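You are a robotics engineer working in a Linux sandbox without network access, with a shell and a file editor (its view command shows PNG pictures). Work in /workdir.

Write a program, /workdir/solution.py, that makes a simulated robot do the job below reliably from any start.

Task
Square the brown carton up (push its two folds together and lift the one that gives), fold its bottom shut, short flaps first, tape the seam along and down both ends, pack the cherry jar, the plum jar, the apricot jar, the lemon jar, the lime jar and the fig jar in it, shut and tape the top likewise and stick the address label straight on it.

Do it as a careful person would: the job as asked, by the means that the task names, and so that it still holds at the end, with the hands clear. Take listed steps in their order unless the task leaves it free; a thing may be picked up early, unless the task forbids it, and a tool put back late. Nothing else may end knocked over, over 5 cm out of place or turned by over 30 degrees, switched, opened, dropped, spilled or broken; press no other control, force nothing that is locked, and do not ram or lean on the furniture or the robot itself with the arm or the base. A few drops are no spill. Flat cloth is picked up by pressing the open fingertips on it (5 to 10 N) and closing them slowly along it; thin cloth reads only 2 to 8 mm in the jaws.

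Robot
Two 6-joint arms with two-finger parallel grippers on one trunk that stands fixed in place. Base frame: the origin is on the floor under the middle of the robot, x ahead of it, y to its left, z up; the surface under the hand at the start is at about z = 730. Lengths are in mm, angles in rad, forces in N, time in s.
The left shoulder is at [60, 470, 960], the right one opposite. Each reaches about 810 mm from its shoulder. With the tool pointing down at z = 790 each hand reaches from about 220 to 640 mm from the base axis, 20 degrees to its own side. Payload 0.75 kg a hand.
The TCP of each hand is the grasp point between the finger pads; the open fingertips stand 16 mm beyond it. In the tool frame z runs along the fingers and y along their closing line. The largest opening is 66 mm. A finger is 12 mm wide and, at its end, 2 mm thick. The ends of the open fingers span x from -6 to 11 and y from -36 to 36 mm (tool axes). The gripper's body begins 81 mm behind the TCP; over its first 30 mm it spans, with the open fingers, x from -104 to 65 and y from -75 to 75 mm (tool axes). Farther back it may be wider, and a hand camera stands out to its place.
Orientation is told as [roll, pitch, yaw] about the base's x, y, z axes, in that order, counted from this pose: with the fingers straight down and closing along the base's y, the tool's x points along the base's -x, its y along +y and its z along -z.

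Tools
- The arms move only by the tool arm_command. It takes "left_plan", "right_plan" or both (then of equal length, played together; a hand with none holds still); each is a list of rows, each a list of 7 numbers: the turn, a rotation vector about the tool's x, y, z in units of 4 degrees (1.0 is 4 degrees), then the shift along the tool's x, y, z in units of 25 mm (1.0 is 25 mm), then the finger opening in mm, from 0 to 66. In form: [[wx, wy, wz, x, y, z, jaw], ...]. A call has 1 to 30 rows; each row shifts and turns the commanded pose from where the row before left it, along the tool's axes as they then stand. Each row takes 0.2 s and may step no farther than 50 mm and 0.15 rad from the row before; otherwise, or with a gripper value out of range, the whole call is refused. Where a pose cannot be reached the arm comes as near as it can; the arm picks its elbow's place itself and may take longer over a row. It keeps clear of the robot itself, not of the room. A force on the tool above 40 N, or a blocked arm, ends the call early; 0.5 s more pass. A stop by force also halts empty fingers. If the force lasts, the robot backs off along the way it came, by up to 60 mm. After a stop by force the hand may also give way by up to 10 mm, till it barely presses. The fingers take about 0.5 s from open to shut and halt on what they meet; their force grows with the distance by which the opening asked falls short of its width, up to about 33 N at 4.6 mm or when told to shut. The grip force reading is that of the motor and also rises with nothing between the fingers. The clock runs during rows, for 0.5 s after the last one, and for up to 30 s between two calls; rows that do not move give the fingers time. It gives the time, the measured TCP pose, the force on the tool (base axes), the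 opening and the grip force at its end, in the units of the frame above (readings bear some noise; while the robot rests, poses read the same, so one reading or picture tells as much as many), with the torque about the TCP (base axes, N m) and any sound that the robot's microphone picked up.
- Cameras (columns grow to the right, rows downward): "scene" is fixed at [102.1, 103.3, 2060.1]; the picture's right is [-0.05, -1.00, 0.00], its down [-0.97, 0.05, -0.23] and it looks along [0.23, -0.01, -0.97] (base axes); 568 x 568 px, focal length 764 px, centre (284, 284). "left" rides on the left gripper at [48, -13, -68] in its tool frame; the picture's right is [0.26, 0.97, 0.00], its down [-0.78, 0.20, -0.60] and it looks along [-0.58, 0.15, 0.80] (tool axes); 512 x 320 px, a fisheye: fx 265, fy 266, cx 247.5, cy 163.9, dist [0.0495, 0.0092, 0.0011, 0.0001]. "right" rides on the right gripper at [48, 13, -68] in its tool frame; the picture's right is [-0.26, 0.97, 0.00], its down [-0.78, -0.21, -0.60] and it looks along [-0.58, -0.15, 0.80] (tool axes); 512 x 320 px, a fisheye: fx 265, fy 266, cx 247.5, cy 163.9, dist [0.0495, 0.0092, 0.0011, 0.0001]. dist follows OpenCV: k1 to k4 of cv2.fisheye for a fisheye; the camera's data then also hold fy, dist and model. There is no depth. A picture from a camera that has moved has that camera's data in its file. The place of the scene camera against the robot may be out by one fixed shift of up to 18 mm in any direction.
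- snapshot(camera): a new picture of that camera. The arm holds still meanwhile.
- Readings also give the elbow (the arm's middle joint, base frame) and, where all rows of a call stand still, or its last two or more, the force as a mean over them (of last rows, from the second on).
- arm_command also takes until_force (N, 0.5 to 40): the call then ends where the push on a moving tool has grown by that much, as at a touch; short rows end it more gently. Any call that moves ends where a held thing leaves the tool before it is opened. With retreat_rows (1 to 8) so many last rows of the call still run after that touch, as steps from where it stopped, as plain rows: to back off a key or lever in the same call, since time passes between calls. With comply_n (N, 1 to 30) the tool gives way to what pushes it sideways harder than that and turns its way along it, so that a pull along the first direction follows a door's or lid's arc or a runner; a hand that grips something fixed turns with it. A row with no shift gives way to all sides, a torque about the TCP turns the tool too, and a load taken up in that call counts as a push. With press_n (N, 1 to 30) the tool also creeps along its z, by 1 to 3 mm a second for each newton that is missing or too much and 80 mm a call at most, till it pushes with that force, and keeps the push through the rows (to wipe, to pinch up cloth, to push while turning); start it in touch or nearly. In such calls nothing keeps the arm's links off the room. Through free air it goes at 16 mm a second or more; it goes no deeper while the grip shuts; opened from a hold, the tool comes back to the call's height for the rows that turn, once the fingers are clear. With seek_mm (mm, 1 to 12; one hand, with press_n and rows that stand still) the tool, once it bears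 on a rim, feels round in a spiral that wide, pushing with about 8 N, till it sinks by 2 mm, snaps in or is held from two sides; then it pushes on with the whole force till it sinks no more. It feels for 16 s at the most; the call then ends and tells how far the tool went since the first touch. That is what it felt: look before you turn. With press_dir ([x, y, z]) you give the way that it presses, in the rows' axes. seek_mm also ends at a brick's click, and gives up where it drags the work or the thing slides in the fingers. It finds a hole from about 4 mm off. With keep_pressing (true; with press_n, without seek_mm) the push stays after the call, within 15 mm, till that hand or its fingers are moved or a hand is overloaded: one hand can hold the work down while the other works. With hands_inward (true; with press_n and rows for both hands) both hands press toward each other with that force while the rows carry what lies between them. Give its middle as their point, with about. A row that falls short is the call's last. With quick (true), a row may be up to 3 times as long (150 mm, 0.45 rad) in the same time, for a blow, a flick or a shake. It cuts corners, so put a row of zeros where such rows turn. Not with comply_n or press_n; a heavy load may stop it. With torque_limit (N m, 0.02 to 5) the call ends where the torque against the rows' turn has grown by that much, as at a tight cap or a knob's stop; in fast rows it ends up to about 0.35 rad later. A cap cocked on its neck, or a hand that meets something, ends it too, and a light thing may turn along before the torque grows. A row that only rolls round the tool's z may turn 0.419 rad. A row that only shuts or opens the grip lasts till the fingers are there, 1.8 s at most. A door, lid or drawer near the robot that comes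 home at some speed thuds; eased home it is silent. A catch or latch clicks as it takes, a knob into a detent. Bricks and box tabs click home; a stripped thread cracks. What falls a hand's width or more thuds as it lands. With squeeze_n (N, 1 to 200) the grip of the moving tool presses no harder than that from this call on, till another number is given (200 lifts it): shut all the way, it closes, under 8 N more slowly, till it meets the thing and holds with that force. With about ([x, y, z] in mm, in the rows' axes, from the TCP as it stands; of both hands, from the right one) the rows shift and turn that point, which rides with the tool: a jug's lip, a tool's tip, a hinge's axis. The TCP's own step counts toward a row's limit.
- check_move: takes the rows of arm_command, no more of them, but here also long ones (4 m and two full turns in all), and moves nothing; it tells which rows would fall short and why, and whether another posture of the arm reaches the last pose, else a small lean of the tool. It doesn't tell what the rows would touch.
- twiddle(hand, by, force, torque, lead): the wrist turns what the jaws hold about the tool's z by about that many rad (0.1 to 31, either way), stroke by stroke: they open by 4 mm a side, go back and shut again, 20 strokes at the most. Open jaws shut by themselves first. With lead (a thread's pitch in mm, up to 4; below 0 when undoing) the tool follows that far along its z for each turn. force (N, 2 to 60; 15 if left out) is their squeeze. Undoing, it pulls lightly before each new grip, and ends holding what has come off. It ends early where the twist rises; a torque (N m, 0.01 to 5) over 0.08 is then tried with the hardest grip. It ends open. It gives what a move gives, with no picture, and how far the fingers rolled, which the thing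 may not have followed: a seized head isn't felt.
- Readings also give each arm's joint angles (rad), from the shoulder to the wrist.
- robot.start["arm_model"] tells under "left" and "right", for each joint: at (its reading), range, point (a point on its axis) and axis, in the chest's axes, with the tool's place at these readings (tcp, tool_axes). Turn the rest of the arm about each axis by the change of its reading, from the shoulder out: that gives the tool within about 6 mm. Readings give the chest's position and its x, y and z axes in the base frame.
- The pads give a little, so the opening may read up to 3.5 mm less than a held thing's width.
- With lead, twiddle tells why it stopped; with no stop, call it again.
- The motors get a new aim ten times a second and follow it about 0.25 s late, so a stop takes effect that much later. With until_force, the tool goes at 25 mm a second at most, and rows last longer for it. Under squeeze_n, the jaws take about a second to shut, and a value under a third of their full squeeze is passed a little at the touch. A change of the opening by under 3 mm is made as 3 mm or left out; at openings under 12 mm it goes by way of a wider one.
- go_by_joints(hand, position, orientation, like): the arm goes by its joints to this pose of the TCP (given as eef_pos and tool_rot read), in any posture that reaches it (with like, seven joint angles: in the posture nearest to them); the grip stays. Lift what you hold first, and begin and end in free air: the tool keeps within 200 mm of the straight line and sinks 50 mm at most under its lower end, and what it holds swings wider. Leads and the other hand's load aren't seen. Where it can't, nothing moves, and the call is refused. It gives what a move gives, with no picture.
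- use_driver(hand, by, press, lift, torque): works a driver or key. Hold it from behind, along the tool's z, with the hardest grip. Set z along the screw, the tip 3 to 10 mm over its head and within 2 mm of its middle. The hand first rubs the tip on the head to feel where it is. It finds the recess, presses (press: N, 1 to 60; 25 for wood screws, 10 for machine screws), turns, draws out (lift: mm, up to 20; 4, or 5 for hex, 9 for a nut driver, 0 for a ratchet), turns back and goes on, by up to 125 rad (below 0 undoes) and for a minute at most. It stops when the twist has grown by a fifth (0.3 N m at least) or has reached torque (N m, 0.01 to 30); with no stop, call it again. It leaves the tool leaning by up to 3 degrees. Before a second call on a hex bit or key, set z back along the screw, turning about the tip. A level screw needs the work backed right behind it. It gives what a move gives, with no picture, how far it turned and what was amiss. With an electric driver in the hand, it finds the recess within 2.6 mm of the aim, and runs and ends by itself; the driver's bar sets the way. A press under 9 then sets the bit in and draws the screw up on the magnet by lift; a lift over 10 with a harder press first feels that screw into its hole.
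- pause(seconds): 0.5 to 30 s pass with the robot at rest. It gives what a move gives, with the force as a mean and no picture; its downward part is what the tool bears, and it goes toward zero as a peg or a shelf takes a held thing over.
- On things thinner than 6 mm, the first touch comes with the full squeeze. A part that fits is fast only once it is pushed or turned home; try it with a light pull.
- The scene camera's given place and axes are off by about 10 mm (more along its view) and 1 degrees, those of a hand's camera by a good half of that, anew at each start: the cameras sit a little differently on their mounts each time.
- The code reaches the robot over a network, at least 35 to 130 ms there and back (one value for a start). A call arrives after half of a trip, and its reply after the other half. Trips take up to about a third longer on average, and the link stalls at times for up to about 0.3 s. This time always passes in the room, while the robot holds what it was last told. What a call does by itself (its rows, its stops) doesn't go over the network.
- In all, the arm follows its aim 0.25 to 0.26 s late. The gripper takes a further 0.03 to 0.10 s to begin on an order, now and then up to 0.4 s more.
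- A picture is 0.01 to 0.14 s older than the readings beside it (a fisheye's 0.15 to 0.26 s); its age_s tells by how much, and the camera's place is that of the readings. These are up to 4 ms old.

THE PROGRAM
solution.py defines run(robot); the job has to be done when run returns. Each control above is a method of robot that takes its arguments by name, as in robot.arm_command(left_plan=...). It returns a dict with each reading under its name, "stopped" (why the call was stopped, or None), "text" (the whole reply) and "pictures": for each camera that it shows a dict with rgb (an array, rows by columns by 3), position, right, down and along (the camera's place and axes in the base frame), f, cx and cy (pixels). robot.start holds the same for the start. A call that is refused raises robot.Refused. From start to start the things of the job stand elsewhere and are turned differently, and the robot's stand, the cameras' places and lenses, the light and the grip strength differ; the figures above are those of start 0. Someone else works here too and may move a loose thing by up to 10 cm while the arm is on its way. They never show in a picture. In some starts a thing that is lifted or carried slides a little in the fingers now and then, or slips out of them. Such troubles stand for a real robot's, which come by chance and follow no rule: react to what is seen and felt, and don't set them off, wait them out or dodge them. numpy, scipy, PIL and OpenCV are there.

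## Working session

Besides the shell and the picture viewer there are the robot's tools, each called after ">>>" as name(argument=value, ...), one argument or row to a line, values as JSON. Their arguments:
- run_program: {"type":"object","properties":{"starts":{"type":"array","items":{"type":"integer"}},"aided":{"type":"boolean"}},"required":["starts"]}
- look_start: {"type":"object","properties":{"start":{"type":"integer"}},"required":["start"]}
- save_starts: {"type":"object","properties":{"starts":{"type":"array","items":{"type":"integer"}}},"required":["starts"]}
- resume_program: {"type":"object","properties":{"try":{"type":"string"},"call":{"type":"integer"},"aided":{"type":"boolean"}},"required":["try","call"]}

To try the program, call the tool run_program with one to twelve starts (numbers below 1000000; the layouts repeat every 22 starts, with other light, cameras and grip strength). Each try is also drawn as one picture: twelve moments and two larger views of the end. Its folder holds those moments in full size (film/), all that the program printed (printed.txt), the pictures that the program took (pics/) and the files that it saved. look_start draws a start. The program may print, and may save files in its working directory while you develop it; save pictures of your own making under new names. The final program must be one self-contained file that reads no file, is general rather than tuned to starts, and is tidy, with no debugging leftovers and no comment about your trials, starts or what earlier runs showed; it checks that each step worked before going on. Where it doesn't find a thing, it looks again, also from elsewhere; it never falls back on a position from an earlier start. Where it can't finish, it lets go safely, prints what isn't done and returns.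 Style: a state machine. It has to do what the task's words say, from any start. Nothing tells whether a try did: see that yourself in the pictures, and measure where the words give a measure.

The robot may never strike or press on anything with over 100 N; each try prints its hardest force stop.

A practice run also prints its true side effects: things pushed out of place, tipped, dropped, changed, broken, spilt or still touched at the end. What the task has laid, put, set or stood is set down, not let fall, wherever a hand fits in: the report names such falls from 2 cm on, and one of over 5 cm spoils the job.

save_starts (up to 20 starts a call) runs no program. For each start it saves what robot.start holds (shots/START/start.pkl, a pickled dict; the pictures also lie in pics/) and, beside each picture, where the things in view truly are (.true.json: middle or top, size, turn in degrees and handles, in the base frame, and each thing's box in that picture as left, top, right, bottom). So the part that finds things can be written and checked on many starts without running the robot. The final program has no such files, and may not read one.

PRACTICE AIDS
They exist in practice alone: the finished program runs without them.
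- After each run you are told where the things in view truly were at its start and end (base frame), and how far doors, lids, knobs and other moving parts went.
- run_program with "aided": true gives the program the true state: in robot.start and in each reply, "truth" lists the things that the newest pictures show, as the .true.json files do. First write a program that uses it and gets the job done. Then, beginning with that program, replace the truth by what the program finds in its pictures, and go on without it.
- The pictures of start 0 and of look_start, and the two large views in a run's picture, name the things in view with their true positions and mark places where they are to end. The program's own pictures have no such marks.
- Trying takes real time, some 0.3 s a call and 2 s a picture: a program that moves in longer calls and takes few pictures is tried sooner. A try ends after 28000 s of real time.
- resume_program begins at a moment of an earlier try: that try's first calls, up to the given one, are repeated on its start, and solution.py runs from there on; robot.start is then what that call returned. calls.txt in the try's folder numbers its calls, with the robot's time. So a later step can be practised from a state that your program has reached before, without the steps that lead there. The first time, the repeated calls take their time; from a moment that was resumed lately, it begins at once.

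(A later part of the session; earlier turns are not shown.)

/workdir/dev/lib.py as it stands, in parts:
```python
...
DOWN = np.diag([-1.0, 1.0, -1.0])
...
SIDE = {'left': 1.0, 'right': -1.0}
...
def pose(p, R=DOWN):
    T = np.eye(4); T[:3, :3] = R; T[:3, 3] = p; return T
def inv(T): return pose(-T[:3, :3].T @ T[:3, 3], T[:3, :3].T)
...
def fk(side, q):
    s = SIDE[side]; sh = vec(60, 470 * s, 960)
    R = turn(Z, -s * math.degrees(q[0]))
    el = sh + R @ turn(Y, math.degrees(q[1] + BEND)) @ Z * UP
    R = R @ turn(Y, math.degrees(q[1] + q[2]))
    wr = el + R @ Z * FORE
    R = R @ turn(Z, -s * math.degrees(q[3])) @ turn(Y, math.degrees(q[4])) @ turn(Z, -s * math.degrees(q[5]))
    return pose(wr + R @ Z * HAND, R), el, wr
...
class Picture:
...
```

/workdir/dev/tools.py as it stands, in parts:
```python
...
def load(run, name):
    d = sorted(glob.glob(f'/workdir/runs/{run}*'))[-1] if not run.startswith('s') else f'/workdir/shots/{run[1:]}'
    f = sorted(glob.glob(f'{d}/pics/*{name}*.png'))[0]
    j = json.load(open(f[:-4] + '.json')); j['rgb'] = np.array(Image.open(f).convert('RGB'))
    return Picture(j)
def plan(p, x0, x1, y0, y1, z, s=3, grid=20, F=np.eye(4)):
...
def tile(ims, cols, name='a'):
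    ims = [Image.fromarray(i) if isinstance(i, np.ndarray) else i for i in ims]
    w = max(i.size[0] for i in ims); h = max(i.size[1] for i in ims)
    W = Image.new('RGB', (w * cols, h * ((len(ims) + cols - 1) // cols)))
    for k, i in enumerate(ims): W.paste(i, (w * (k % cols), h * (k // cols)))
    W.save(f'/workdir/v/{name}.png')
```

View /workdir/v/a.png

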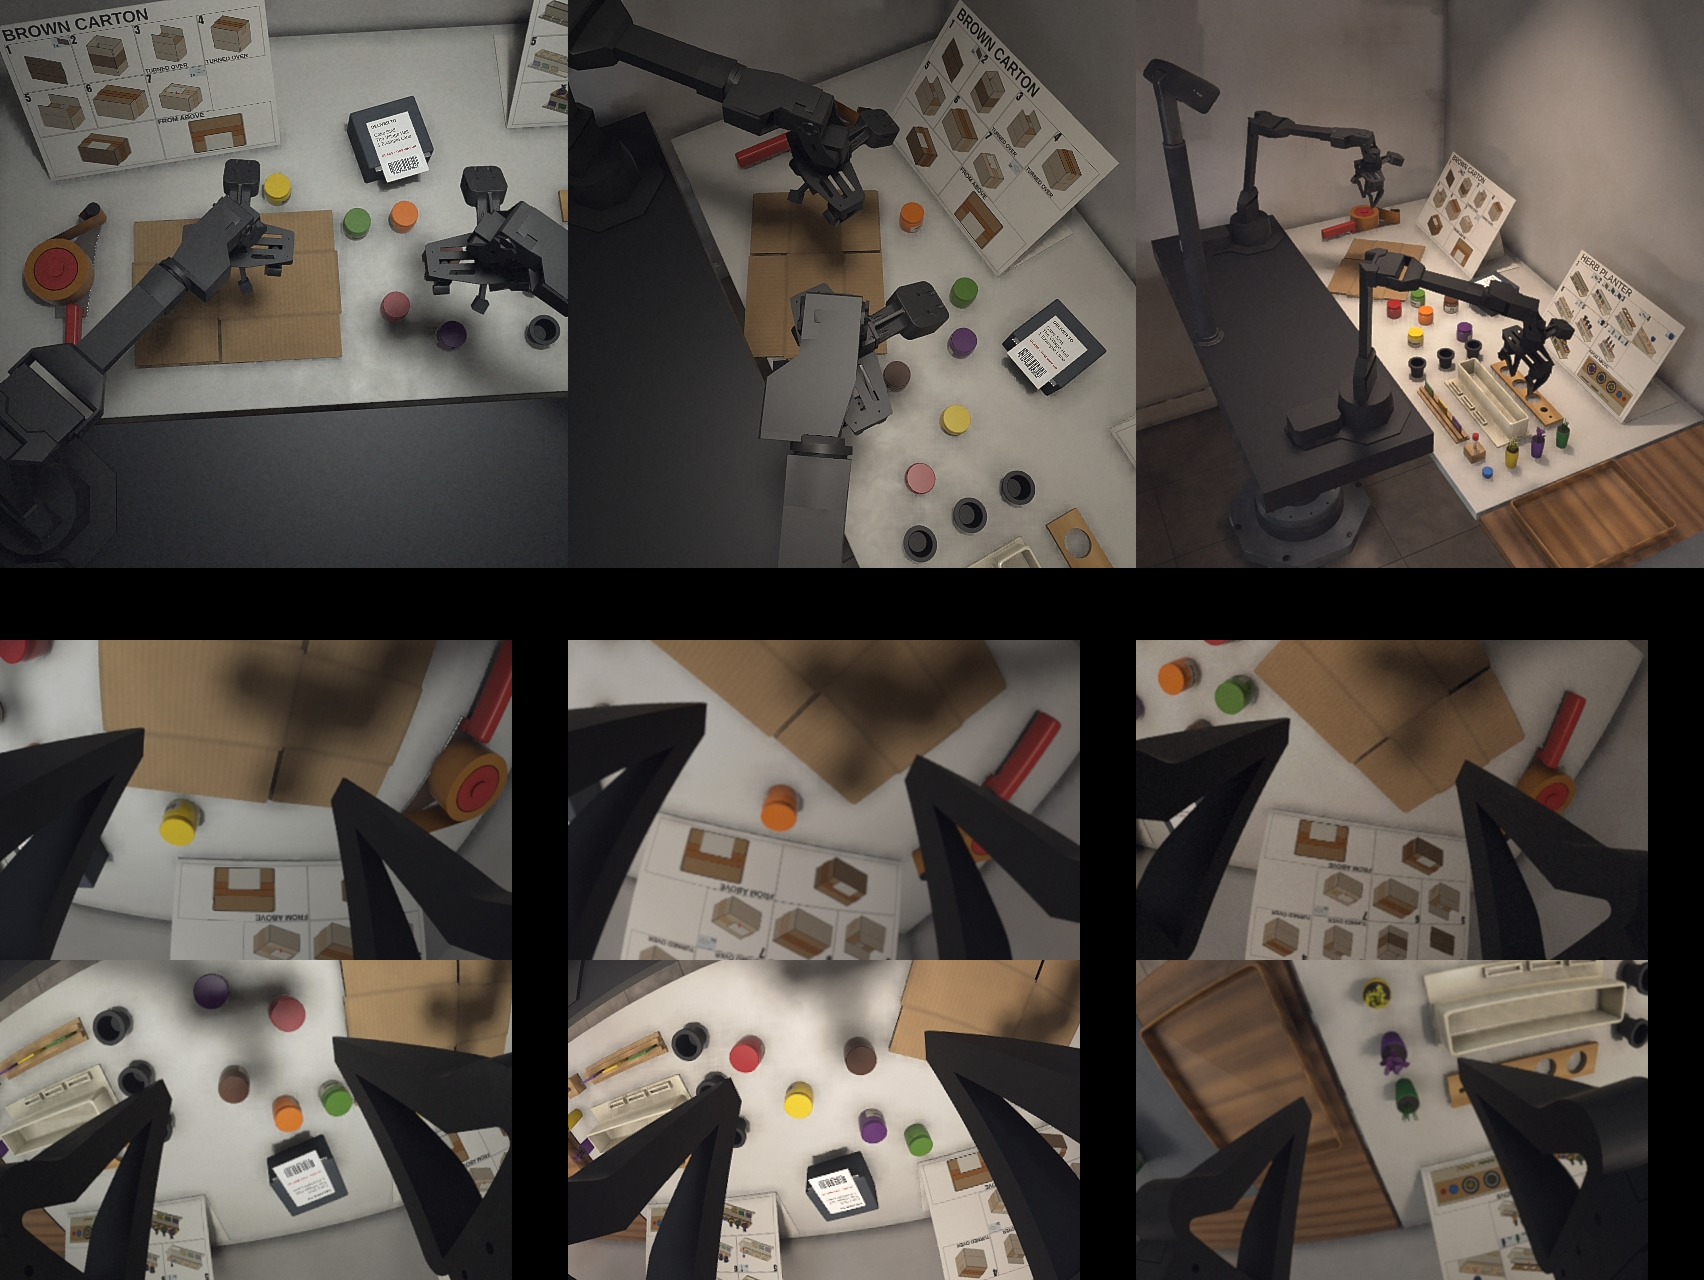

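```bash
cd /workdir; python3 -c "
import sys; sys.path.insert(0,'dev')
from tools import *
np.set_printoptions(precision=2,suppress=True,linewidth=170)
rows=[]
names=['cherry','plum','apricot','lemon','lime','fig']
crops={n:[] for n in names}
for s in range(22):
    st=pickle.load(open(f'shots/{s}/start.pkl','rb'))
    e=[]
    for h in SIDE:
        T=pose(st[h+'_eef_pos'], Rot.from_euler('xyz', st[h+'_tool_rot']).as_matrix() @ DOWN); q=np.delete(st[h+'_joint angles'],2)
        e+=[np.round(T[:3,3]-fk(h,q)[0][:3,3],1), np.round((inv(T)@Picture(st['pictures'][h]).T)[:3,3],1), st['pictures'][h]['f']]
    tr=json.load(open(f'shots/{s}/pics/000_scene.true.json'))['things']
    print(s,st['chest position'],st['chest axes'][0],*e,[t['foot_top_z'] for t in tr if 'jar' in t['name']][0],np.round(st['pictures']['scene']['position']).astype(int),st['pictures']['scene']['rgb'].shape[:2],int(st['pictures']['scene']['f']))
    for h in SIDE:
        for t in json.load(open(f'shots/{s}/pics/000_{h}.true.json'))['things']:
            if 'jar' in t['name'] and 'box' in t:
                b=t['box']; cx,cy=(b[0]+b[2])//2,(b[1]+b[3])//2
                if 32<cx<480 and 32<cy<288 and b[2]-b[0]>24: crops[t['name'].split()[0]].append(cv2.resize(st['pictures'][h]['rgb'][cy-32:cy+32,cx-32:cx+32],None,fx=2.4,fy=2.4,interpolation=cv2.INTER_CUBIC))
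ims=[]
for n in names: ims+=(crops[n]*3)[:11]
tile(ims,11)
"
```

```text
0 [-0.0, 0.1, 959.9] [1.0, 0.0004, 0.0] [-0.3  0.5  0.8] [ 48.1 -12.6 -67.3] 265.0 [-0.2 -0.1  1. ] [ 48.2  12.3 -68.9] 265.0 [730.0, 776.0] [ 102  103 2060] (568, 568) 764
1 [0.0, 0.0, 960.0] [1.0, 0.0004, 0.0] [-0.5  0.3  0.4] [ 48.2 -12.7 -67.3] 265.0 [-0.2 -0.1  0.5] [ 48.   12.3 -68.7] 265.0 [730.0, 776.0] [ 192  430 1752] (568, 568) 562
2 [0.1, 0.2, 960.0] [1.0, 0.0, 0.0] [-0.3  0.5 -0. ] [ 47.9 -12.1 -67.5] 265.0 [-0.  -0.3  0. ] [ 48.   13.1 -69.2] 265.0 [730.0, 776.0] [ 288  359 1715] (568, 568) 552
3 [-0.0, -0.1, 960.0] [1.0, 0.0, 0.0] [-0.3  0.5  0.7] [ 47.3 -13.  -67. ] 265.0 [0.1 0.2 0.2] [ 47.2  12.3 -69.2] 265.0 [730.0, 776.0] [  99   43 1675] (568, 568) 542
4 [0.1, -0.1, 959.8] [1.0, 0.0, 0.0] [-0.4  0.   0.2] [ 47.7 -12.1 -67.2] 265.0 [-0.1 -0.2  0.5] [ 48.   13.1 -69.1] 265.0 [730.0, 776.0] [ 259  367 1701] (568, 568) 512
5 [-0.2, -0.1, 960.1] [1.0, 0.0, 0.0] [-0.4  0.   0.4] [ 47.4 -12.2 -67.5] 265.0 [ 0.1 -0.4  0. ] [ 47.9  13.  -68.9] 265.0 [730.0, 776.0] [  68 -120 1726] (568, 568) 509
6 [0.2, -0.1, 959.9] [1.0, 0.0, 0.0] [-0.2  0.1  0.3] [ 48.  -12.1 -67.4] 265.0 [-0.5 -0.1  0.8] [ 47.7  13.  -68.9] 265.0 [730.0, 776.0] [  78  150 1693] (568, 568) 587
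7 [0.0, -0.0, 960.0] [1.0, 0.0, 0.0] [-0.1  0.2  0.1] [ 47.6 -12.9 -67.5] 265.0 [-0.2 -0.2  0.1] [ 47.5  12.5 -68.9] 265.0 [730.0, 776.0] [ 226 -238 1672] (568, 568) 512
8 [-0.0, 0.0, 960.1] [1.0, 0.0, 0.0] [0.2 0.5 0.5] [ 47.6 -13.1 -67.4] 265.0 [ 0.  -0.4 -0.3] [ 47.2  11.9 -69.4] 265.0 [730.0, 776.0] [  32  166 1715] (568, 568) 527
9 [-0.0, 0.1, 960.1] [1.0, 0.0, 0.0] [-0.   0.6  0.1] [ 48.  -13.1 -67.5] 265.0 [-0.4 -0.6  0.3] [ 47.6  12.6 -68.8] 265.0 [730.0, 776.0] [  70   55 1694] (568, 568) 579
10 [-0.1, -0.0, 959.9] [1.0, 0.0, 0.0] [-0.5 -0.4  0.6] [ 47.5 -12.2 -67.5] 265.0 [-0.8  0.3  0.7] [ 47.9  13.  -68.8] 265.0 [730.0, 776.0] [ -52    9 2046] (568, 568) 780
11 [0.0, -0.1, 959.9] [1.0, 0.0, 0.0] [0.2 0.2 0.5] [ 47.7 -12.9 -67.1] 265.0 [ 0.  -0.4  0.9] [ 47.4  12.4 -68.6] 265.0 [730.0, 776.0] [ 303  198 1739] (568, 568) 473
12 [0.0, 0.1, 959.9] [1.0, 0.0, 0.0] [-0.5 -0.   0.4] [ 47.1 -12.7 -67.1] 265.0 [ 0.4 -0.7  0.6] [ 47.3  12.3 -69.2] 265.0 [730.0, 776.0] [ 123  256 1715] (568, 568) 525
13 [0.2, -0.1, 960.0] [1.0, 0.0004, 0.0] [-0.4  0.7  0.6] [ 47.8 -12.8 -67. ] 265.0 [ 0.1 -0.2  0.3] [ 47.9  12.6 -69.4] 265.0 [730.0, 776.0] [  43  201 1705] (568, 568) 571
14 [0.0, 0.2, 959.8] [1.0, 0.0, 0.0] [-0.2  0.   0.6] [ 47.1 -12.  -67.5] 265.0 [-0.2  0.3  0.3] [ 47.6  13.  -69.2] 265.0 [730.0, 776.0] [ -500 -1780  2164] (568, 568) 780
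15 [0.1, 0.1, 959.8] [1.0, 0.0, 0.0] [-0.2  0.3  0.5] [ 46.9 -12.5 -67. ] 265.0 [-0.  -0.5  0.3] [ 47.   13.2 -69.1] 265.0 [730.0, 776.0] [ 101   84 1698] (568, 568) 693
16 [-0.1, -0.1, 960.1] [1.0, 0.0004, 0.0] [-0.3  0.3  0.3] [ 48.  -12.9 -67.1] 265.0 [-0.5 -0.1 -0. ] [ 50.5  13.2 -67. ] 265.0 [730.0, 776.0] [ 259  221 1705] (568, 568) 494
17 [0.1, 0.1, 959.9] [1.0, 0.0, 0.0] [-0.2  0.5 -0.1] [ 47.  -12.9 -67.3] 265.0 [ 0.1 -0.3  0.4] [ 47.   12.5 -69. ] 265.0 [730.0, 776.0] [ 255  -33 1776] (568, 568) 484
18 [0.0, 0.1, 959.9] [1.0, 0.0, 0.0] [-0.1  0.2  0.8] [ 47.8 -12.5 -67.6] 265.0 [ 0.1 -0.3  0.2] [ 47.7  12.5 -68.8] 265.0 [730.0, 776.0] [ -99   31 2067] (568, 568) 780
19 [0.2, 0.1, 960.0] [1.0, 0.0, 0.0] [-0.2  0.6  0.1] [ 47.4 -11.9 -67.3] 265.0 [ 0.6 -0.3  0.7] [ 47.9  13.  -69.1] 265.0 [730.0, 776.0] [  63  204 1704] (568, 568) 627
20 [-0.0, -0.0, 960.0] [1.0, 0.0, 0.0] [-0.3  0.3  0.6] [ 47.2 -13.1 -67.5] 265.0 [ 0.3 -0.4  0.4] [ 47.4  12.1 -69. ] 265.0 [730.0, 776.0] [ 204 -244 1706] (568, 568) 554
21 [0.1, 0.2, 960.1] [1.0, 0.0, 0.0] [-0.4 -0.1 -0.1] [ 47.2 -12.9 -67.5] 265.0 [-0.6 -0.1  1. ] [ 43.3  11.1 -63. ] 265.0 [730.0, 776.0] [ 263  388 1739] (568, 568) 492
```

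View /workdir/v/a.png

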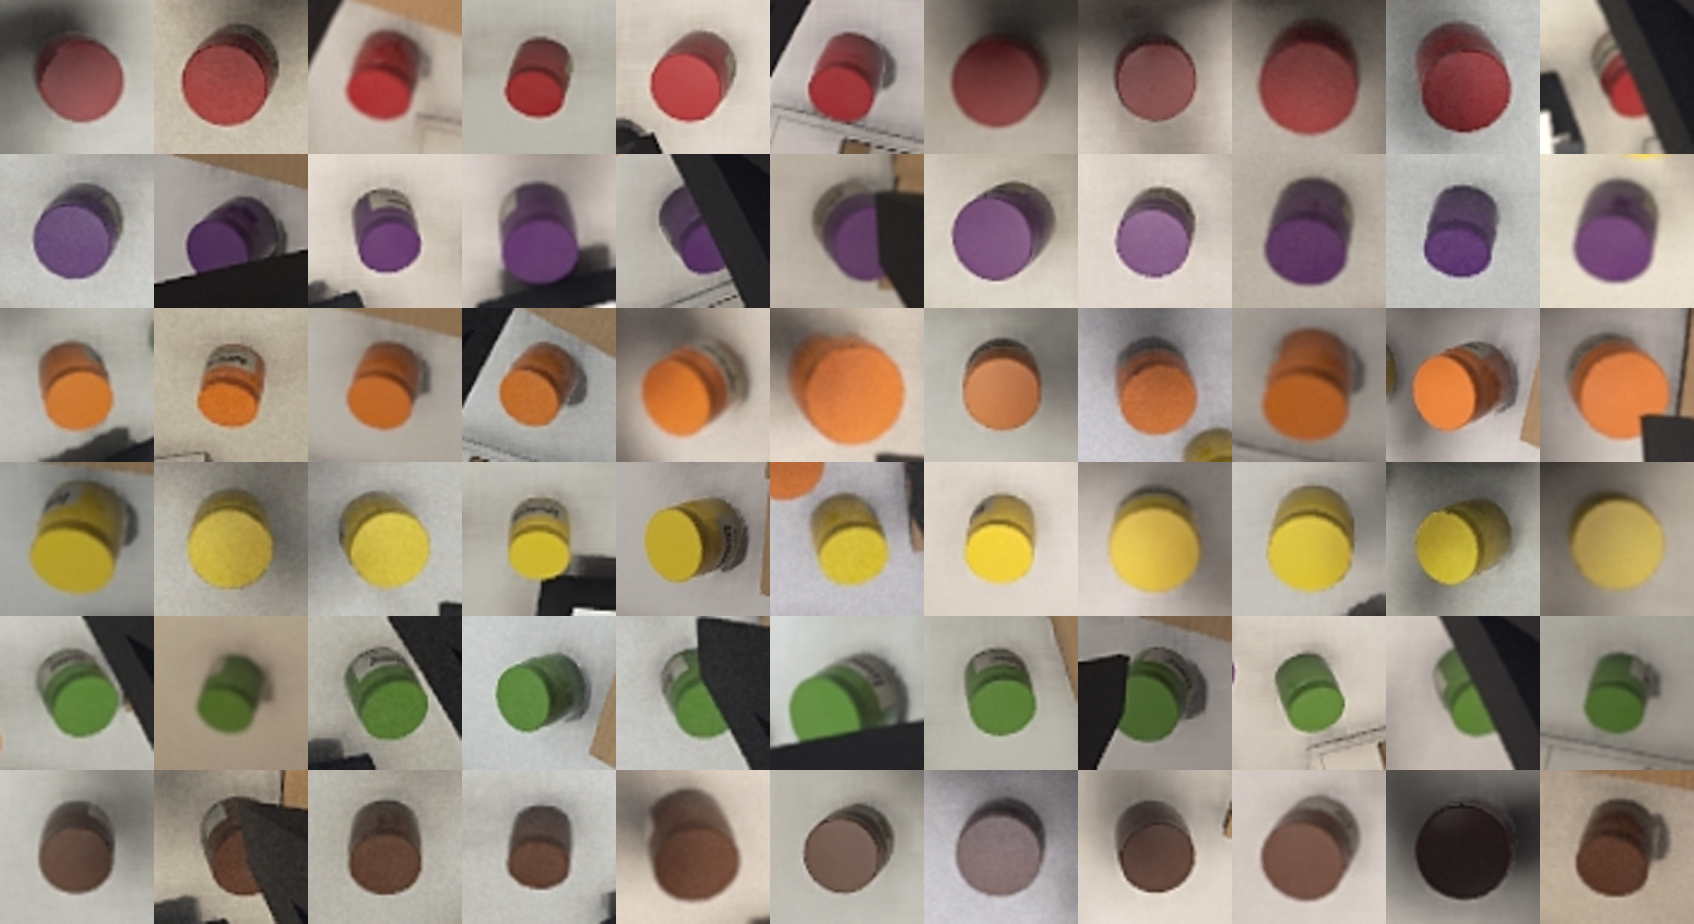

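```bash
cd /workdir; mkdir -p src; cat > src/a_core.py <<'E'
"""Set up a flat carton, tape its bottom, pack six jars, tape its top and label it.

Lengths are in mm and in the base frame; poses are 4 x 4 matrices.
"""
import math

import cv2
import numpy as np
from scipy.optimize import least_squares

# ---------------------------------------------------------------- geometry

TABLE = 730.0
X, Y, Z = np.eye(3)
DOWN = np.diag([-1.0, 1.0, -1.0])
SIDE = {'left': 1.0, 'right': -1.0}


def vec(*values):
    return np.array(values, float)


def unit(v):
    return np.asarray(v, float) / np.linalg.norm(v)


def cross(a, b):
    return vec(a[1] * b[2] - a[2] * b[1], a[2] * b[0] - a[0] * b[2], a[0] * b[1] - a[1] * b[0])


def sin(deg):
    return math.sin(math.radians(deg))


def cos(deg):
    return math.cos(math.radians(deg))


def wrap(deg, period=360.0):
    return (deg + period / 2) % period - period / 2


def heading(v):
    return math.degrees(math.atan2(v[1], v[0]))


def level(deg):
    return vec(cos(deg), sin(deg), 0)


def spin(w):
    """The rotation matrix of a rotation vector."""
    return cv2.Rodrigues(np.array(w, float))[0]


def turn(axis, deg):
    return spin(unit(axis) * math.radians(deg))


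def rotvec(R):
    w = vec(R[2, 1] - R[1, 2], R[0, 2] - R[2, 0], R[1, 0] - R[0, 1]) / 2
    s, c = np.linalg.norm(w), (np.trace(R) - 1) / 2
    if s < 1e-6:
        return w if c > 0 else cv2.Rodrigues(np.array(R))[0].ravel()
    return w * math.atan2(s, c) / s


def pose(p, R=np.eye(3)):
    T = np.eye(4)
    T[:3, :3], T[:3, 3] = R, p
    return T


def inv(T):
    return pose(-T[:3, :3].T @ T[:3, 3], T[:3, :3].T)


def apply(T, p):
    return np.asarray(p, float) @ T[:3, :3].T + T[:3, 3]


def shifted(T, d):
    return pose(T[:3, 3] + d, T[:3, :3])


def backed(T, mm):
    """The tool pose drawn back along its fingers."""
    return shifted(T, -mm * T[:3, 2])


def about(p, axis, deg):
    R = turn(axis, deg)
    return pose(np.asarray(p) - R @ p, R)


def aim(z, y):
    """Tool axes with the fingers along z, closing as nearly as may be along y."""
    z = unit(z)
    y = unit(np.asarray(y, float) - z * np.dot(y, z))
    return np.column_stack([cross(y, z), y, z])


def leaning(d, deg):
    """The direction that leans from straight down toward the level direction d."""
    return unit(d) * sin(deg) - Z * cos(deg)


def tip(p, R):
    """The tool pose that has its fingertips at p."""
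    return pose(np.asarray(p, float) - 16 * R[:, 2], R)


def blend(A, B, t):
    return pose(A[:3, 3] + t * (B[:3, 3] - A[:3, 3]), A[:3, :3] @ spin(t * rotvec(A[:3, :3].T @ B[:3, :3])))


def apart(A, B):
    """Distance and angle (degrees) between two poses."""
    return np.linalg.norm(A[:3, 3] - B[:3, 3]), math.degrees(np.linalg.norm(rotvec(A[:3, :3].T @ B[:3, :3])))


def steps(A, B, mm, deg):
    distance, angle = apart(A, B)
    return max(1, math.ceil(max(distance / mm, angle / deg) - 1e-6))


def between(A, B, n):
    return [blend(A, B, (i + 1) / n) for i in range(n)]


class Trouble(Exception):
    """A step did not work out."""


# ---------------------------------------------------------------- kinematics

RANGE = np.array([[-3.054, 3.054], [-1.815, 1.221], [0.035, 3.106], [-3.054, 3.054], [-1.832, 2.199], [-3.054, 3.054]])
UPPER_ARM, FOREARM, HAND, ELBOW_BEND = 305.94, 300.0, 200.0, 0.1974
PLAY = np.radians([0.22, 1.05, 0.52, 0.17, 0.26, 0.24])  # friction lets a joint trail its aim by this much
SAG = np.radians([0, 0.3, 0.1, 0, 0, 0])
STIFFNESS = vec(130, 130, 130, 40, 40, 40)  # N m / rad


def shoulder(side):
    return vec(60, 470 * SIDE[side], 960)


def roll_z(a):
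    c, s = math.cos(a), math.sin(a)
    return np.array([[c, -s, 0], [s, c, 0], [0, 0, 1]])


def pitch_y(a):
    c, s = math.cos(a), math.sin(a)
    return np.array([[c, 0, s], [0, 1, 0], [-s, 0, c]])


def chain(side, q):
    """The tool pose, and a point and the direction of each joint's axis."""
    s, base = -SIDE[side], shoulder(side)
    waist = roll_z(s * q[0])
    elbow = base + waist @ pitch_y(q[1] + ELBOW_BEND)[:, 2] * UPPER_ARM
    fore = waist @ pitch_y(q[1] + q[2]) @ roll_z(s * q[3])
    wrist = elbow + fore[:, 2] * FOREARM
    R = fore @ pitch_y(q[4]) @ roll_z(s * q[5])
    axes = [s * Z, waist[:, 1], waist[:, 1], s * fore[:, 2], fore[:, 1], s * R[:, 2]]
    return pose(wrist + R[:, 2] * HAND, R), np.array([base, base, elbow, wrist, wrist, wrist]), np.array(axes)


def forward(side, q):
    return chain(side, q)[0]


def jacobian(side, q):
    """How the TCP shifts (m) and turns with each joint."""
    T, points, axes = chain(side, q)
    return np.vstack([np.cross(axes, T[:3, 3] - points).T / 1000, axes.T])


def postures(side, T):
    """The two sets of joint angles that give the pose; none if it is too far."""
    s = -SIDE[side]
    w = T[:3, 3] - HAND * T[:3, 2] - shoulder(side)
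    d = np.linalg.norm(w)
    if not 20 < d < UPPER_ARM + FOREARM - 0.01:
        return []
    waist = math.atan2(w[1], w[0])
    lift = math.atan2(math.hypot(w[0], w[1]), w[2]) - math.acos((UPPER_ARM ** 2 + d ** 2 - FOREARM ** 2) / (2 * UPPER_ARM * d))
    bend = math.pi - math.acos((UPPER_ARM ** 2 + FOREARM ** 2 - d ** 2) / (2 * UPPER_ARM * FOREARM))
    M = (roll_z(waist) @ pitch_y(lift + bend)).T @ T[:3, :3]
    return [vec(s * waist, lift - ELBOW_BEND, bend + ELBOW_BEND, s * math.atan2(k * M[1, 2], k * M[0, 2]),
                k * math.acos(min(1, max(-1, M[2, 2]))), s * math.atan2(k * M[2, 1], -k * M[2, 0])) for k in (1, -1)]


def nearest_posture(side, T, q):
    options = postures(side, T)
    for option in options:
        option[[3, 5]] += 2 * math.pi * np.round((q - option)[[3, 5]] / (2 * math.pi))
    return min(options, key=lambda option: np.abs(option - q).sum(), default=None)


def margin(side, q):
    """Room (rad) to the joints' ends and, in like measure, from the elbow to the room's wall."""
    if q is None:
        return -1.0
    elbow_y = 470 * SIDE[side] - SIDE[side] * math.sin(q[0]) * math.sin(q[1] + ELBOW_BEND) * UPPER_ARM
    return min(np.min(q - RANGE[:, 0]), np.min(RANGE[:, 1] - q), (530 - elbow_y) / 100)


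def path_margin(side, q, path):
    """The least margin on the straight way from posture q through the poses."""
    worst, A = margin(side, q), forward(side, q)
    for B in path:
        for T in between(A, B, steps(A, B, 40, 8)):
            last, q = q, nearest_posture(side, T, q)
            if q is None:
                return -1.0
            worst = min(worst, margin(side, q), 0.9 - np.abs(q - last).max())
        A = B
    return worst


# ---------------------------------------------------------------- pictures

def _mount(position, right, down):
    z = unit(cross(right, down))
    return pose(position, aim(z, down))


MOUNT = {'left': _mount([47.6, -12.6, -67.3], [0.26, 0.97, 0], [-0.78, 0.2, -0.6]),
         'right': _mount([47.6, 12.6, -68.9], [-0.26, 0.97, 0], [-0.78, -0.21, -0.6])}


def viewpoint(side, target, direction, distance, right):
    """The tool pose from which the hand's camera looks at the target."""
    z = unit(direction)
    return pose(np.asarray(target) - distance * z, aim(z, cross(z, right))) @ inv(MOUNT[side])


class Picture:
    def __init__(self, camera, data):
        self.camera, self.rgb = camera, np.ascontiguousarray(data['rgb'], np.uint8)
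        self.fisheye = data.get('model') == 'fisheye'
        self.T = self.told = pose(data['position'], aim(data['along'], data['down']))
        self.focal, self.centre = vec(data['f'], data.get('fy', data['f'])), vec(data['cx'], data['cy'])
        self.dist = np.asarray(data.get('dist', [0] * 4), float)

    def bend(self, angle):
        k, a2 = self.dist, angle * angle
        return angle * (1 + a2 * (k[0] + a2 * (k[1] + a2 * (k[2] + a2 * k[3]))))

    def project(self, points, T=None):
        T = self.T if T is None else T
        p = (np.asarray(points, float) - T[:3, 3]) @ T[:3, :3]
        if not self.fisheye:
            return self.centre + self.focal * p[..., :2] / np.maximum(p[..., 2:], 1.0)
        r = np.maximum(np.hypot(p[..., 0], p[..., 1]), 1e-9)
        return self.centre + self.focal * p[..., :2] * (self.bend(np.arctan2(r, p[..., 2])) / r)[..., None]

    def ray(self, pixels):
        m = (np.asarray(pixels, float) - self.centre) / self.focal
        depth = np.ones(m.shape[:-1])
        if self.fisheye:
            r = np.maximum(np.hypot(m[..., 0], m[..., 1]), 1e-9)
            angle = r
            for _ in range(8):
                angle = angle * r / self.bend(angle)
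            m, depth = m * (np.sin(angle) / r)[..., None], np.cos(angle)
        d = np.concatenate([m, depth[..., None]], -1)
        return d / np.linalg.norm(d, axis=-1, keepdims=True) @ self.T[:3, :3].T

    def on_level(self, pixels, z):
        d, origin = self.ray(pixels), self.T[:3, 3]
        return origin + d * ((z - origin[2]) / d[..., 2])[..., None]

    def shows(self, pixels, border=2):
        return np.all((pixels >= border) & (pixels <= np.array(self.rgb.shape[1::-1]) - 1 - border), axis=-1)

    def sample(self, pixels, image=None):
        """The picture's values at a two-dimensional array of pixel places."""
        pixels = pixels.astype(np.float32)
        return cv2.remap(self.rgb if image is None else image, pixels[..., 0], pixels[..., 1], cv2.INTER_LINEAR,
                         borderMode=cv2.BORDER_REPLICATE)


# ---------------------------------------------------------------- the arms

class Arm:
    """What is known of one arm. Its angles are the true ones: the readings plus an offset."""

    def __init__(self, side, reading):
        self.side, self.offset, self.mount = side, np.zeros(6), np.eye(4)
        self.jaw, self.push = reading[side + '_finger_gap'], np.zeros(3)
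        self.read(reading)
        self.restart()

    def read(self, reading):
        roll, pitch, yaw = reading[self.side + '_tool_rot']
        self.told = pose(reading[self.side + '_eef_pos'], roll_z(yaw) @ pitch_y(pitch) @ spin(X * roll) @ DOWN)
        self.angles = np.delete(reading[self.side + '_joint angles'], 2)
        self.gap = reading[self.side + '_finger_gap']

    def restart(self):
        """Take the present pose as the commanded one."""
        self.sent, self.goal = self.told, self.q
        self.way, self.trim, self.push = np.zeros(6), np.zeros(6), np.zeros(3)

    @property
    def q(self):
        return self.angles + self.offset

    @property
    def at(self):
        return self.corrected(self.told, self.angles)

    @property
    def aimed(self):
        return forward(self.side, self.goal)

    def corrected(self, told, angles):
        return told @ inv(forward(self.side, angles)) @ forward(self.side, angles + self.offset)

    def note_way(self, change):
        self.way = np.clip(self.way + change / np.maximum(0.004, PLAY / 4), -1, 1)

    def command_for(self, q, push):
        """The pose to send so that the joints come to q and the TCP bears on something with the force push."""
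        self.note_way(q - self.goal)
        self.goal = q
        strain = jacobian(self.side, q)[:3].T @ push / STIFFNESS
        return forward(self.side, q - self.offset + self.trim + PLAY * self.way - SAG + strain)


class Rig:
    """Moves the two arms to true poses, and takes pictures with true camera places."""

    def __init__(self, robot):
        self.robot, self.reading = robot, robot.start
        self.arms = {side: Arm(side, robot.start) for side in SIDE}
        self.scene_shift = np.eye(4)
        self.heard = set()

    def __getitem__(self, side):
        return self.arms[side]

    def call(self, name, **arguments):
        try:
            self.reading = getattr(self.robot, name)(**arguments)
        except self.robot.Refused as refusal:
            raise Trouble(f'{name} was refused: {refusal}') from refusal
        if 'left_eef_pos' in self.reading:
            for arm in self.arms.values():
                arm.read(self.reading)
        self.heard |= {sound for sound in ('rip', 'snap', 'thud') for line in self.reading['text'].split('\n')
                       if line.startswith('heard') and sound in line}
        return self.reading

    def picture(self, camera):
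        picture = Picture(camera, self.call('snapshot', camera=camera)['pictures'][camera])
        picture.angles = None if camera == 'scene' else self[camera].angles
        picture.hand = None if camera == 'scene' else self[camera].told
        self.place(picture)
        return picture

    def place(self, picture):
        if picture.camera == 'scene':
            picture.T = picture.told @ self.scene_shift
        else:
            arm = self[picture.camera]
            picture.T = arm.corrected(picture.hand, picture.angles) @ inv(picture.hand) @ picture.told @ arm.mount

    def move(self, mm=40.0, deg=7.0, jaw=None, push=None, hold=0, **paths):
        """Take one hand or both in straight lines through poses, at mm and deg a row at the most."""
        paths = {side: [path] if isinstance(path, np.ndarray) else list(path) for side, path in paths.items()}
        legs = max(map(len, paths.values()))
        poses = {side: [self[side].aimed] for side in paths}
        for leg in range(legs):
            ends = {side: path[min(leg, len(path) - 1)] for side, path in paths.items()}
            n = max(steps(poses[side][-1], ends[side], mm, deg) for side in paths)
            for side in paths:
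                poses[side] += between(poses[side][-1], ends[side], n)
        tracks = {}
        for side in paths:
            tracks[side] = [self[side].goal]
            for T in poses[side][1:]:
                q = nearest_posture(side, T, tracks[side][-1])
                if q is None or margin(side, q - self[side].offset) < 0.02:
                    raise Trouble(f'the {side} hand cannot reach {np.round(T[:3, 3])}')
                tracks[side].append(q)
        self.play({side: track[1:] for side, track in tracks.items()}, jaw, push, hold)

    def play(self, tracks, jaw=None, push=None, hold=0):
        """Send equally long lists of postures; the push changes evenly on the way."""
        poses = {side: [self[side].sent] for side in tracks}
        pushes = {side: (self[side].push, self.pick(push, side, self[side].push)) for side in tracks}
        count = len(next(iter(tracks.values())))
        for i in range(count):
            ends = {side: self[side].command_for(tracks[side][i], old + (new - old) * (i + 1) / count)
                    for side, (old, new) in pushes.items()}
            n = max(steps(poses[side][-1], ends[side], 49, 8.5) for side in tracks)
            for side in tracks:
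                poses[side] += between(poses[side][-1], ends[side], n)
        rows = {}
        for side, P in poses.items():
            arm = self[side]
            arm.sent, arm.push, arm.jaw = P[-1], pushes[side][1], self.pick(jaw, side, arm.jaw)
            shifts = [inv(A) @ B for A, B in zip(P, P[1:])] + [np.eye(4)] * hold
            rows[side] = [[*(np.degrees(rotvec(D[:3, :3])) / 4).tolist(), *(D[:3, 3] / 25).tolist(), float(arm.jaw)] for D in shifts]
        for first in range(0, len(next(iter(rows.values()))), 30):
            reply = self.call('arm_command', **{side + '_plan': plan[first:first + 30] for side, plan in rows.items()})
            if reply['stopped'] or 'short by' in reply['text']:
                for side in tracks:
                    self[side].restart()
                raise Trouble(f"a move was cut short: {reply['stopped'] or 'out of reach'}")

    @staticmethod
    def pick(value, side, default):
        value = value.get(side) if isinstance(value, dict) else value
        return default if value is None else value

    def grip(self, side, jaw, hold=0):
        self.play({side: [self[side].goal]}, jaw, None, hold)

    def settle(self, *sides, within=1.5):
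        """In free air, trim the commands till the hands are where they are meant to be."""
        for _ in range(3):
            off = [side for side in sides if apart(self[side].at, self[side].aimed)[0] > within]
            if not off:
                return
            for side in off:
                arm = self[side]
                error = arm.goal - arm.q
                error = np.linalg.lstsq(jacobian(side, arm.q), jacobian(side, arm.q) @ error, rcond=0.01)[0]
                error[np.abs(error) < 0.0015] = 0
                arm.trim = arm.trim + error
                arm.way = np.where(error == 0, arm.way, np.sign(error))
            self.play({side: [self[side].goal] for side in off})

    def swing(self, jaw=None, **goals):
        """Take one hand or both through free air to postures, joint by joint."""
        for side, q in list(goals.items()):
            if q[4] * self[side].goal[4] < 0.03:
                self.go_by_joints(side, goals.pop(side))
                if jaw is not None:
                    self.grip(side, self.pick(jaw, side, self[side].jaw))
        if goals:
            n = max(max(steps(self[side].aimed, forward(side, q), 40, 7), math.ceil(np.abs(q - self[side].goal).max() / 0.2))
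                    for side, q in goals.items())
            self.play({side: list(np.linspace(self[side].goal, q, n + 1)[1:]) for side, q in goals.items()}, jaw, np.zeros(3))

    def go_by_joints(self, side, q):
        arm = self[side]
        T = forward(side, q - arm.offset)
        R = T[:3, :3] @ DOWN
        self.call('go_by_joints', hand=side, position=T[:3, 3].tolist(), like=np.insert(q - arm.offset, 2, 0).tolist(),
                  orientation=[math.atan2(R[2, 1], R[2, 2]), -math.asin(np.clip(R[2, 0], -1, 1)), math.atan2(R[1, 0], R[0, 0])])
        arm.restart()
E
cat > dev/dbg.py <<'E'


# ---- dev only
import pickle
np.set_printoptions(precision=2, suppress=True, linewidth=170)
LOG = []
_call = Rig.call
def _logged(self, name, **a):
    r = _call(self, name, **a)
    if 'truth' in r: self.truth = {t['name'].replace('brown carton ', ''): t for t in r['truth']}
    if 'time' in r: self.time = r['time']
    odd = [l[:170] for l in r['text'].split('\n') if l and not l.startswith(('left_', 'right_', 'chest', 'time', 'left joints allow', 'right joints allow', 'hardest press', 'stops so far'))]
    if odd and name != 'snapshot': print('  note:', odd)
    if name != 'snapshot':
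        LOG.append((name, {s: (m.angles, m.sent, m.way.copy(), r[s + '_force'], r[s + '_moment'], m.goal - m.offset) for s, m in self.arms.items()}))
    return r
Rig.call = _logged
def log(g, tag, sides='left right'):
    t = f"[{getattr(g, 'time', 0):.0f}] {tag}"
    for s in sides.split():
        m = g[s]; A = m.at
        t += f" | {s[0].upper()} {np.round(A[:3,3]).astype(int).tolist()} e{np.round(A[:3,3]-m.aimed[:3,3]).astype(int).tolist()} {apart(A,m.aimed)[1]:.1f}d F{np.round(g.reading.get(s+'_force',[0])).astype(int).tolist()} g{m.gap:.0f}"
    print(t)
E
cat > dev/design.py <<'E'
import sys; sys.path.insert(0,'/workdir/src')
from a_core import *
np.set_printoptions(precision=2,suppress=True,linewidth=170)
rng=np.random.default_rng(0)
J=np.array([[352,-91],[296,-181],[512,-121],[577,97],[504,-38],[438,-191]],float); J=np.c_[J,np.full(6,776)]
pic=Picture('left',dict(rgb=np.zeros((320,512,3)),model='fisheye',position=[0,0,0],along=Z,down=Y,f=265,cx=247.5,cy=163.9,dist=[.0495,.0092,.0011,.0001]))
def cam(side,q,x): return forward(side,q+np.radians(x[:6]))@MOUNT[side]@pose(x[6:9],spin(np.radians(x[9:12])))
def info(side,q):
    uv=pic.project(J,cam(side,q,np.zeros(12))); ok=pic.shows(uv,20)&~((uv[:,1]>60)&(uv[:,0]<165))&~((uv[:,1]>110)&(uv[:,0]>310))
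    A=np.zeros((12,36)); o=0 if side=='left' else 12
    for k in range(12): A[:,o+k]=(pic.project(J,cam(side,q,np.eye(12)[k]*.01))-uv).ravel()/.01
    for k in range(12): A[:,24+k]=(pic.project(J+np.c_[np.eye(12)[k].reshape(6,2),np.zeros(6)]*.01,cam(side,q,np.zeros(12)))-uv).ravel()/.01
    A=A[np.repeat(ok,2)]/0.5; return A.T@A,ok.sum()
P=np.diag(1/np.r_[[1.5,.5,.7,4,.7,5,4,4,4,.5,.5,.5]*2,[50]*12]**2)
W=[]
for side in SIDE:
    n=0
    while n<30:
        T=pose([rng.uniform(280,480),rng.uniform(-50,200),rng.uniform(760,980)],aim(leaning(level(rng.uniform(-180,180)),rng.uniform(0,70)),X+.01))
        p=postures(side,T)
        if not p or margin(side,p[0])<0.1: continue
        n+=1; A=np.zeros((6,36)); Jq=jacobian(side,p[0]); o=0 if side=='left' else 12
        A[:3,o:o+6]=Jq[:3]*1000*math.pi/180; A[3:,o:o+6]=Jq[3:]; W.append(A)
W=np.array(W); M=np.einsum('nij,nik->jk',W,W)/len(W)
C={s:[] for s in SIDE}
for side in SIDE:
    while len(C[side])<500:
        az,ln,rl,d=rng.integers(-12,12)*15,rng.integers(0,5)*10+10,rng.integers(-6,6)*30,rng.choice([260,320,380])
        z=leaning(level(az),ln); T=viewpoint(side,[430,-70,776],z,d,turn(z,rl)@cross(Z,level(az)))
        p=postures(side,T)
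        if not p or margin(side,p[0])<0.25 or p[0][4]<0.35 or T[2,3]<900 or apply(T,[-104,0,-90])[2]<880 or abs(p[0][3])>2 or T[0,3]>560: continue
        C[side].append((info(side,p[0]),p[0],(az,ln,rl,d),T))
cost=lambda H:np.trace(M@np.linalg.inv(H))
for N in (3,4,5):
    S=[(s,0) for s in SIDE for _ in range(N)]
    for it in range(3):
        for i,(s,_) in enumerate(S):
            H=P+sum(C[t][k][0][0] for j,(t,k) in enumerate(S) if j!=i); S[i]=(s,int(np.argmin([cost(H+c[0][0]) for c in C[s]])))
    H=P+sum(C[t][k][0][0] for t,k in S); print(N,'rms',cost(H)**.5,np.sqrt(np.diag(np.linalg.inv(H)))[:24])
    for t,k in S: c=C[t][k]; print('  ',t,c[0][1],[int(x) for x in c[2]],c[1],c[3][:3,3].round())
E
timeout 300 python3 dev/design.py
```

```text
3 rms 1.6561506430412196 [0.11 0.14 0.17 0.08 0.14 0.56 1.19 1.35 2.69 0.24 0.36 0.43 0.12 0.18 0.23 0.06 0.17 0.57 1.34 1.23 2.39 0.21 0.35 0.43]
   left 6 [-30, 50, -60, 380] [1.1  0.03 2.05 0.54 0.41 0.69] [233.  43. 966.]
   left 4 [30, 30, -120, 260] [ 1.35  0.96  0.77 -1.01  1.18 -2.43] [ 354. -114.  929.]
   left 5 [-90, 30, -120, 260] [0.59 0.92 0.83 1.   1.52 0.58] [429.  18. 929.]
   right 3 [165, 40, -60, 260] [0.47 0.89 0.78 0.63 1.36 2.66] [540. -98. 910.]
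   right 5 [75, 50, 0, 320] [ 0.53  0.1   1.93  0.2   0.96 -1.15] [ 383. -245.  926.]
   right 6 [0, 50, -90, 320] [ 1.44  0.73  1.23 -0.8   1.85 -0.04] [250. -72. 927.]
4 rms 0.9115282068519328 [0.04 0.07 0.08 0.04 0.05 0.52 0.9  0.72 1.92 0.12 0.32 0.41 0.06 0.07 0.07 0.04 0.06 0.52 0.87 0.81 1.74 0.15 0.32 0.41]
   left 6 [-105, 50, 90, 320] [0.57 0.36 1.88 1.73 0.41 1.98] [478. 105. 928.]
   left 6 [30, 40, -60, 320] [ 1.33  0.9   0.6  -0.47  1.2   2.53] [ 298. -147.  957.]
   left 5 [-90, 30, -120, 260] [0.59 0.92 0.83 1.   1.52 0.58] [429.  18. 929.]
   left 5 [-30, 50, -60, 320] [1.03 0.21 1.95 0.74 0.38 0.44] [273.  20. 928.]
   right 4 [150, 20, -150, 260] [0.44 0.95 0.72 0.93 1.71 1.3 ] [481. -99. 941.]
   right 4 [30, 50, 60, 320] [ 0.75 -0.1   2.35  1.03  0.49 -0.07] [ 273. -159.  927.]
   right 5 [0, 40, -90, 260] [ 1.28  0.79  1.1  -0.75  1.78 -0.27] [317. -72. 910.]
   right 6 [90, 50, 60, 380] [ 0.19  0.48  1.37  0.55  1.78 -0.87] [ 429. -297.  965.]
5 rms 0.8215288141869457 [0.04 0.07 0.07 0.03 0.04 0.52 0.81 0.73 1.78 0.13 0.32 0.41 0.05 0.05 0.05 0.03 0.04 0.52 0.74 0.66 1.74 0.12 0.31 0.41]
   left 6 [-105, 50, 90, 320] [0.57 0.36 1.88 1.73 0.41 1.98] [478. 105. 928.]
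   left 4 [30, 30, -120, 260] [ 1.35  0.96  0.77 -1.01  1.18 -2.43] [ 354. -114.  929.]
   left 5 [-75, 50, 60, 380] [ 0.95  0.01  2.06 -0.72  0.53 -0.89] [372. 150. 966.]
   left 5 [-90, 30, -120, 260] [0.59 0.92 0.83 1.   1.52 0.58] [429.  18. 929.]
   left 5 [-30, 50, -60, 320] [1.03 0.21 1.95 0.74 0.38 0.44] [273.  20. 928.]
   right 4 [150, 20, -150, 260] [0.44 0.95 0.72 0.93 1.71 1.3 ] [481. -99. 941.]
   right 6 [0, 50, -90, 320] [ 1.44  0.73  1.23 -0.8   1.85 -0.04] [250. -72. 927.]
   right 5 [60, 50, -90, 380] [ 1.03 -0.35  2.62 -1.58  0.63 -0.26] [ 318. -267.  966.]
   right 4 [15, 40, 60, 260] [0.84 0.15 2.05 0.67 0.46 0.63] [320. -98. 910.]
   right 6 [90, 50, 60, 380] [ 0.19  0.48  1.37  0.55  1.78 -0.87] [ 429. -297.  965.]
```

```bash
cd /workdir; cat > dev/design.py <<'E'
import sys, json; sys.path.insert(0,'/workdir/src')
from a_core import *
np.set_printoptions(precision=2,suppress=True,linewidth=170)
rng=np.random.default_rng(0)
JJ=np.array([[t['centre'] for t in json.load(open(f'/workdir/shots/{s}/pics/000_scene.true.json'))['things'] if 'jar' in t['name']]+[[9000,0,0]]*0 for s in range(22)],dtype=object)
JJ=np.array([np.array((list(j)+[[5000,0,753]]*6)[:6],float) for j in JJ]); JJ[...,2]=776; J=JJ.reshape(-1,3)
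print('missing',(JJ[...,0]>1000).sum(1))
pic=Picture('left',dict(rgb=np.zeros((320,512,3)),model='fisheye',position=[0,0,0],along=Z,down=Y,f=265,cx=247.5,cy=163.9,dist=[.0495,.0092,.0011,.0001]))
def cam(side,q,x): return forward(side,q+np.radians(x[:6]))@MOUNT[side]@pose(x[6:9],spin(np.radians(x[9:12])))
def info(side,q):
    T=cam(side,q,np.zeros(12)); uv=pic.project(J,T); u=uv[:,0] if side=='left' else 495-uv[:,0]
    d=J-T[:3,3]; r=np.linalg.norm(d,axis=1)
    ok=pic.shows(uv,25)&~((uv[:,1]>70)&(u<160-(uv[:,1]-90)*.35))&~((uv[:,1]>120)&(u>315))&(r<520)&(-d[:,2]/r>0.5)
    A=np.zeros((22,12,36)); o=0 if side=='left' else 12
    for k in range(12): A[:,:,o+k]=(pic.project(J,cam(side,q,np.eye(12)[k]*.01))-uv).reshape(22,12)/.01
    for k in range(12): A[:,:,24+k]=(pic.project((JJ+np.c_[np.eye(12)[k].reshape(6,2),np.zeros(6)]*.01).reshape(-1,3),T)-uv).reshape(22,12)/.01
    A=A*np.repeat(ok.reshape(22,6),2,1)[...,None]/0.5; return np.einsum('nij,nik->njk',A,A),ok.sum()/22
P=np.diag(1/np.r_[[1.5,.5,.7,4,.7,5,4,4,4,.5,.5,.5]*2,[50]*12]**2)
W=[]
for side in SIDE:
    n=0
    while n<30:
        T=pose([rng.uniform(280,480),rng.uniform(-50,200),rng.uniform(760,980)],aim(leaning(level(rng.uniform(-180,180)),rng.uniform(0,70)),X+.01))
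        p=postures(side,T)
        if not p or margin(side,p[0])<0.1: continue
        n+=1; A=np.zeros((6,36)); Jq=jacobian(side,p[0]); o=0 if side=='left' else 12
        A[:3,o:o+6]=Jq[:3]*1000*math.pi/180; A[3:,o:o+6]=Jq[3:]; W.append(A)
W=np.array(W); M=np.einsum('nij,nik->jk',W,W)/len(W)
C={s:[] for s in SIDE}
for side in SIDE:
    while len(C[side])<600:
        q=np.round(rng.uniform([.2,-.6,.5,-1.7,.45,-1.7],[1.5,1,2.5,1.7,1.9,1.7]),1); T=forward(side,q)
        if margin(side,q)<.25 or T[2,3]<920 or T[2,3]>1060 or apply(T,[-104,0,-90])[2]<900 or not 260<T[0,3]<540 or T[2,2]>-.1: continue
        I=info(side,q)
        if I[1]>2.5: C[side].append((I,q,T))
costs=lambda H:np.einsum('jk,nkj->n',M,np.linalg.inv(H))
cost=lambda H:(costs(H)**2).mean()
for N in (5,):
    S=[(s,0) for s in SIDE for _ in range(N)]
    for it in range(3):
        for i,(s,_) in enumerate(S):
            H=P+sum(C[t][k][0][0] for j,(t,k) in enumerate(S) if j!=i); S[i]=(s,int(np.argmin([cost(H+c[0][0]) for c in C[s]])))
    H=P+sum(C[t][k][0][0] for t,k in S); print(N,'rms',costs(H)**.5)
    for t,k in S: c=C[t][k]; print('  ',t,round(c[0][1],1),c[1].tolist(),c[2][:3,3].round(),c[2][:3,2])
for s in SIDE: print(s, postures(s,pose([270,SIDE[s]*330,1060],DOWN@turn(Z,SIDE[s]*30)))[0])
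E
timeout 500 python3 dev/design.py
```

```text
missing [0 0 0 0 0 0 0 0 0 0 0 0 0 0 0 0 0 0 0 0 0 0]
5 rms [0.9  0.96 0.9  0.92 1.01 1.   0.93 0.89 0.87 0.9  0.94 0.97 1.03 0.92 0.87 0.87 0.91 0.97 0.9  0.89 0.88 0.93]
   left 3.3 [1.1, 0.3, 1.7, -0.2, 0.6, -0.9] [317.  14. 935.] [ 0.34 -0.41 -0.85]
   left 2.5 [0.3, 0.7, 0.8, 0.1, 1.8, -1.3] [538. 302. 975.] [-0.18 -0.05 -0.98]
   left 4.2 [0.6, 0.9, 0.6, 1.0, 1.6, 0.7] [ 438.    7. 1013.] [-0.47 -0.7  -0.54]
   left 4.0 [1.4, 0.8, 0.8, -0.6, 1.6, 0.2] [264. -49. 952.] [ 0.55  0.15 -0.82]
   left 4.5 [0.8, 0.1, 2.1, 1.5, 0.5, -0.0] [319.  66. 967.] [ 0.14 -0.83 -0.54]
   right 4.5 [1.3, 0.5, 1.4, -0.6, 1.8, 0.1] [ 269. -128.  960.] [ 0.4  -0.6  -0.69]
   right 3.3 [1.0, -0.1, 2.3, -1.0, 0.5, -0.7] [ 335. -191.  943.] [ 0.64  0.25 -0.73]
   right 4.6 [0.4, 0.5, 1.2, 0.2, 1.6, -1.2] [ 471. -253.  962.] [-0.22  0.12 -0.97]
   right 3.8 [1.5, 0.8, 0.9, -1.1, 1.7, -1.4] [ 273.   34. 1001.] [ 0.87 -0.25 -0.43]
   right 2.6 [0.6, -0.0, 2.0, 1.1, 0.5, -0.0] [ 403. -132. 1023.] [ 0.34  0.75 -0.56]
left [ 0.59 -0.35  1.93 -0.    1.56  0.06]
right [ 0.59 -0.35  1.93  0.    1.56  0.06]
```

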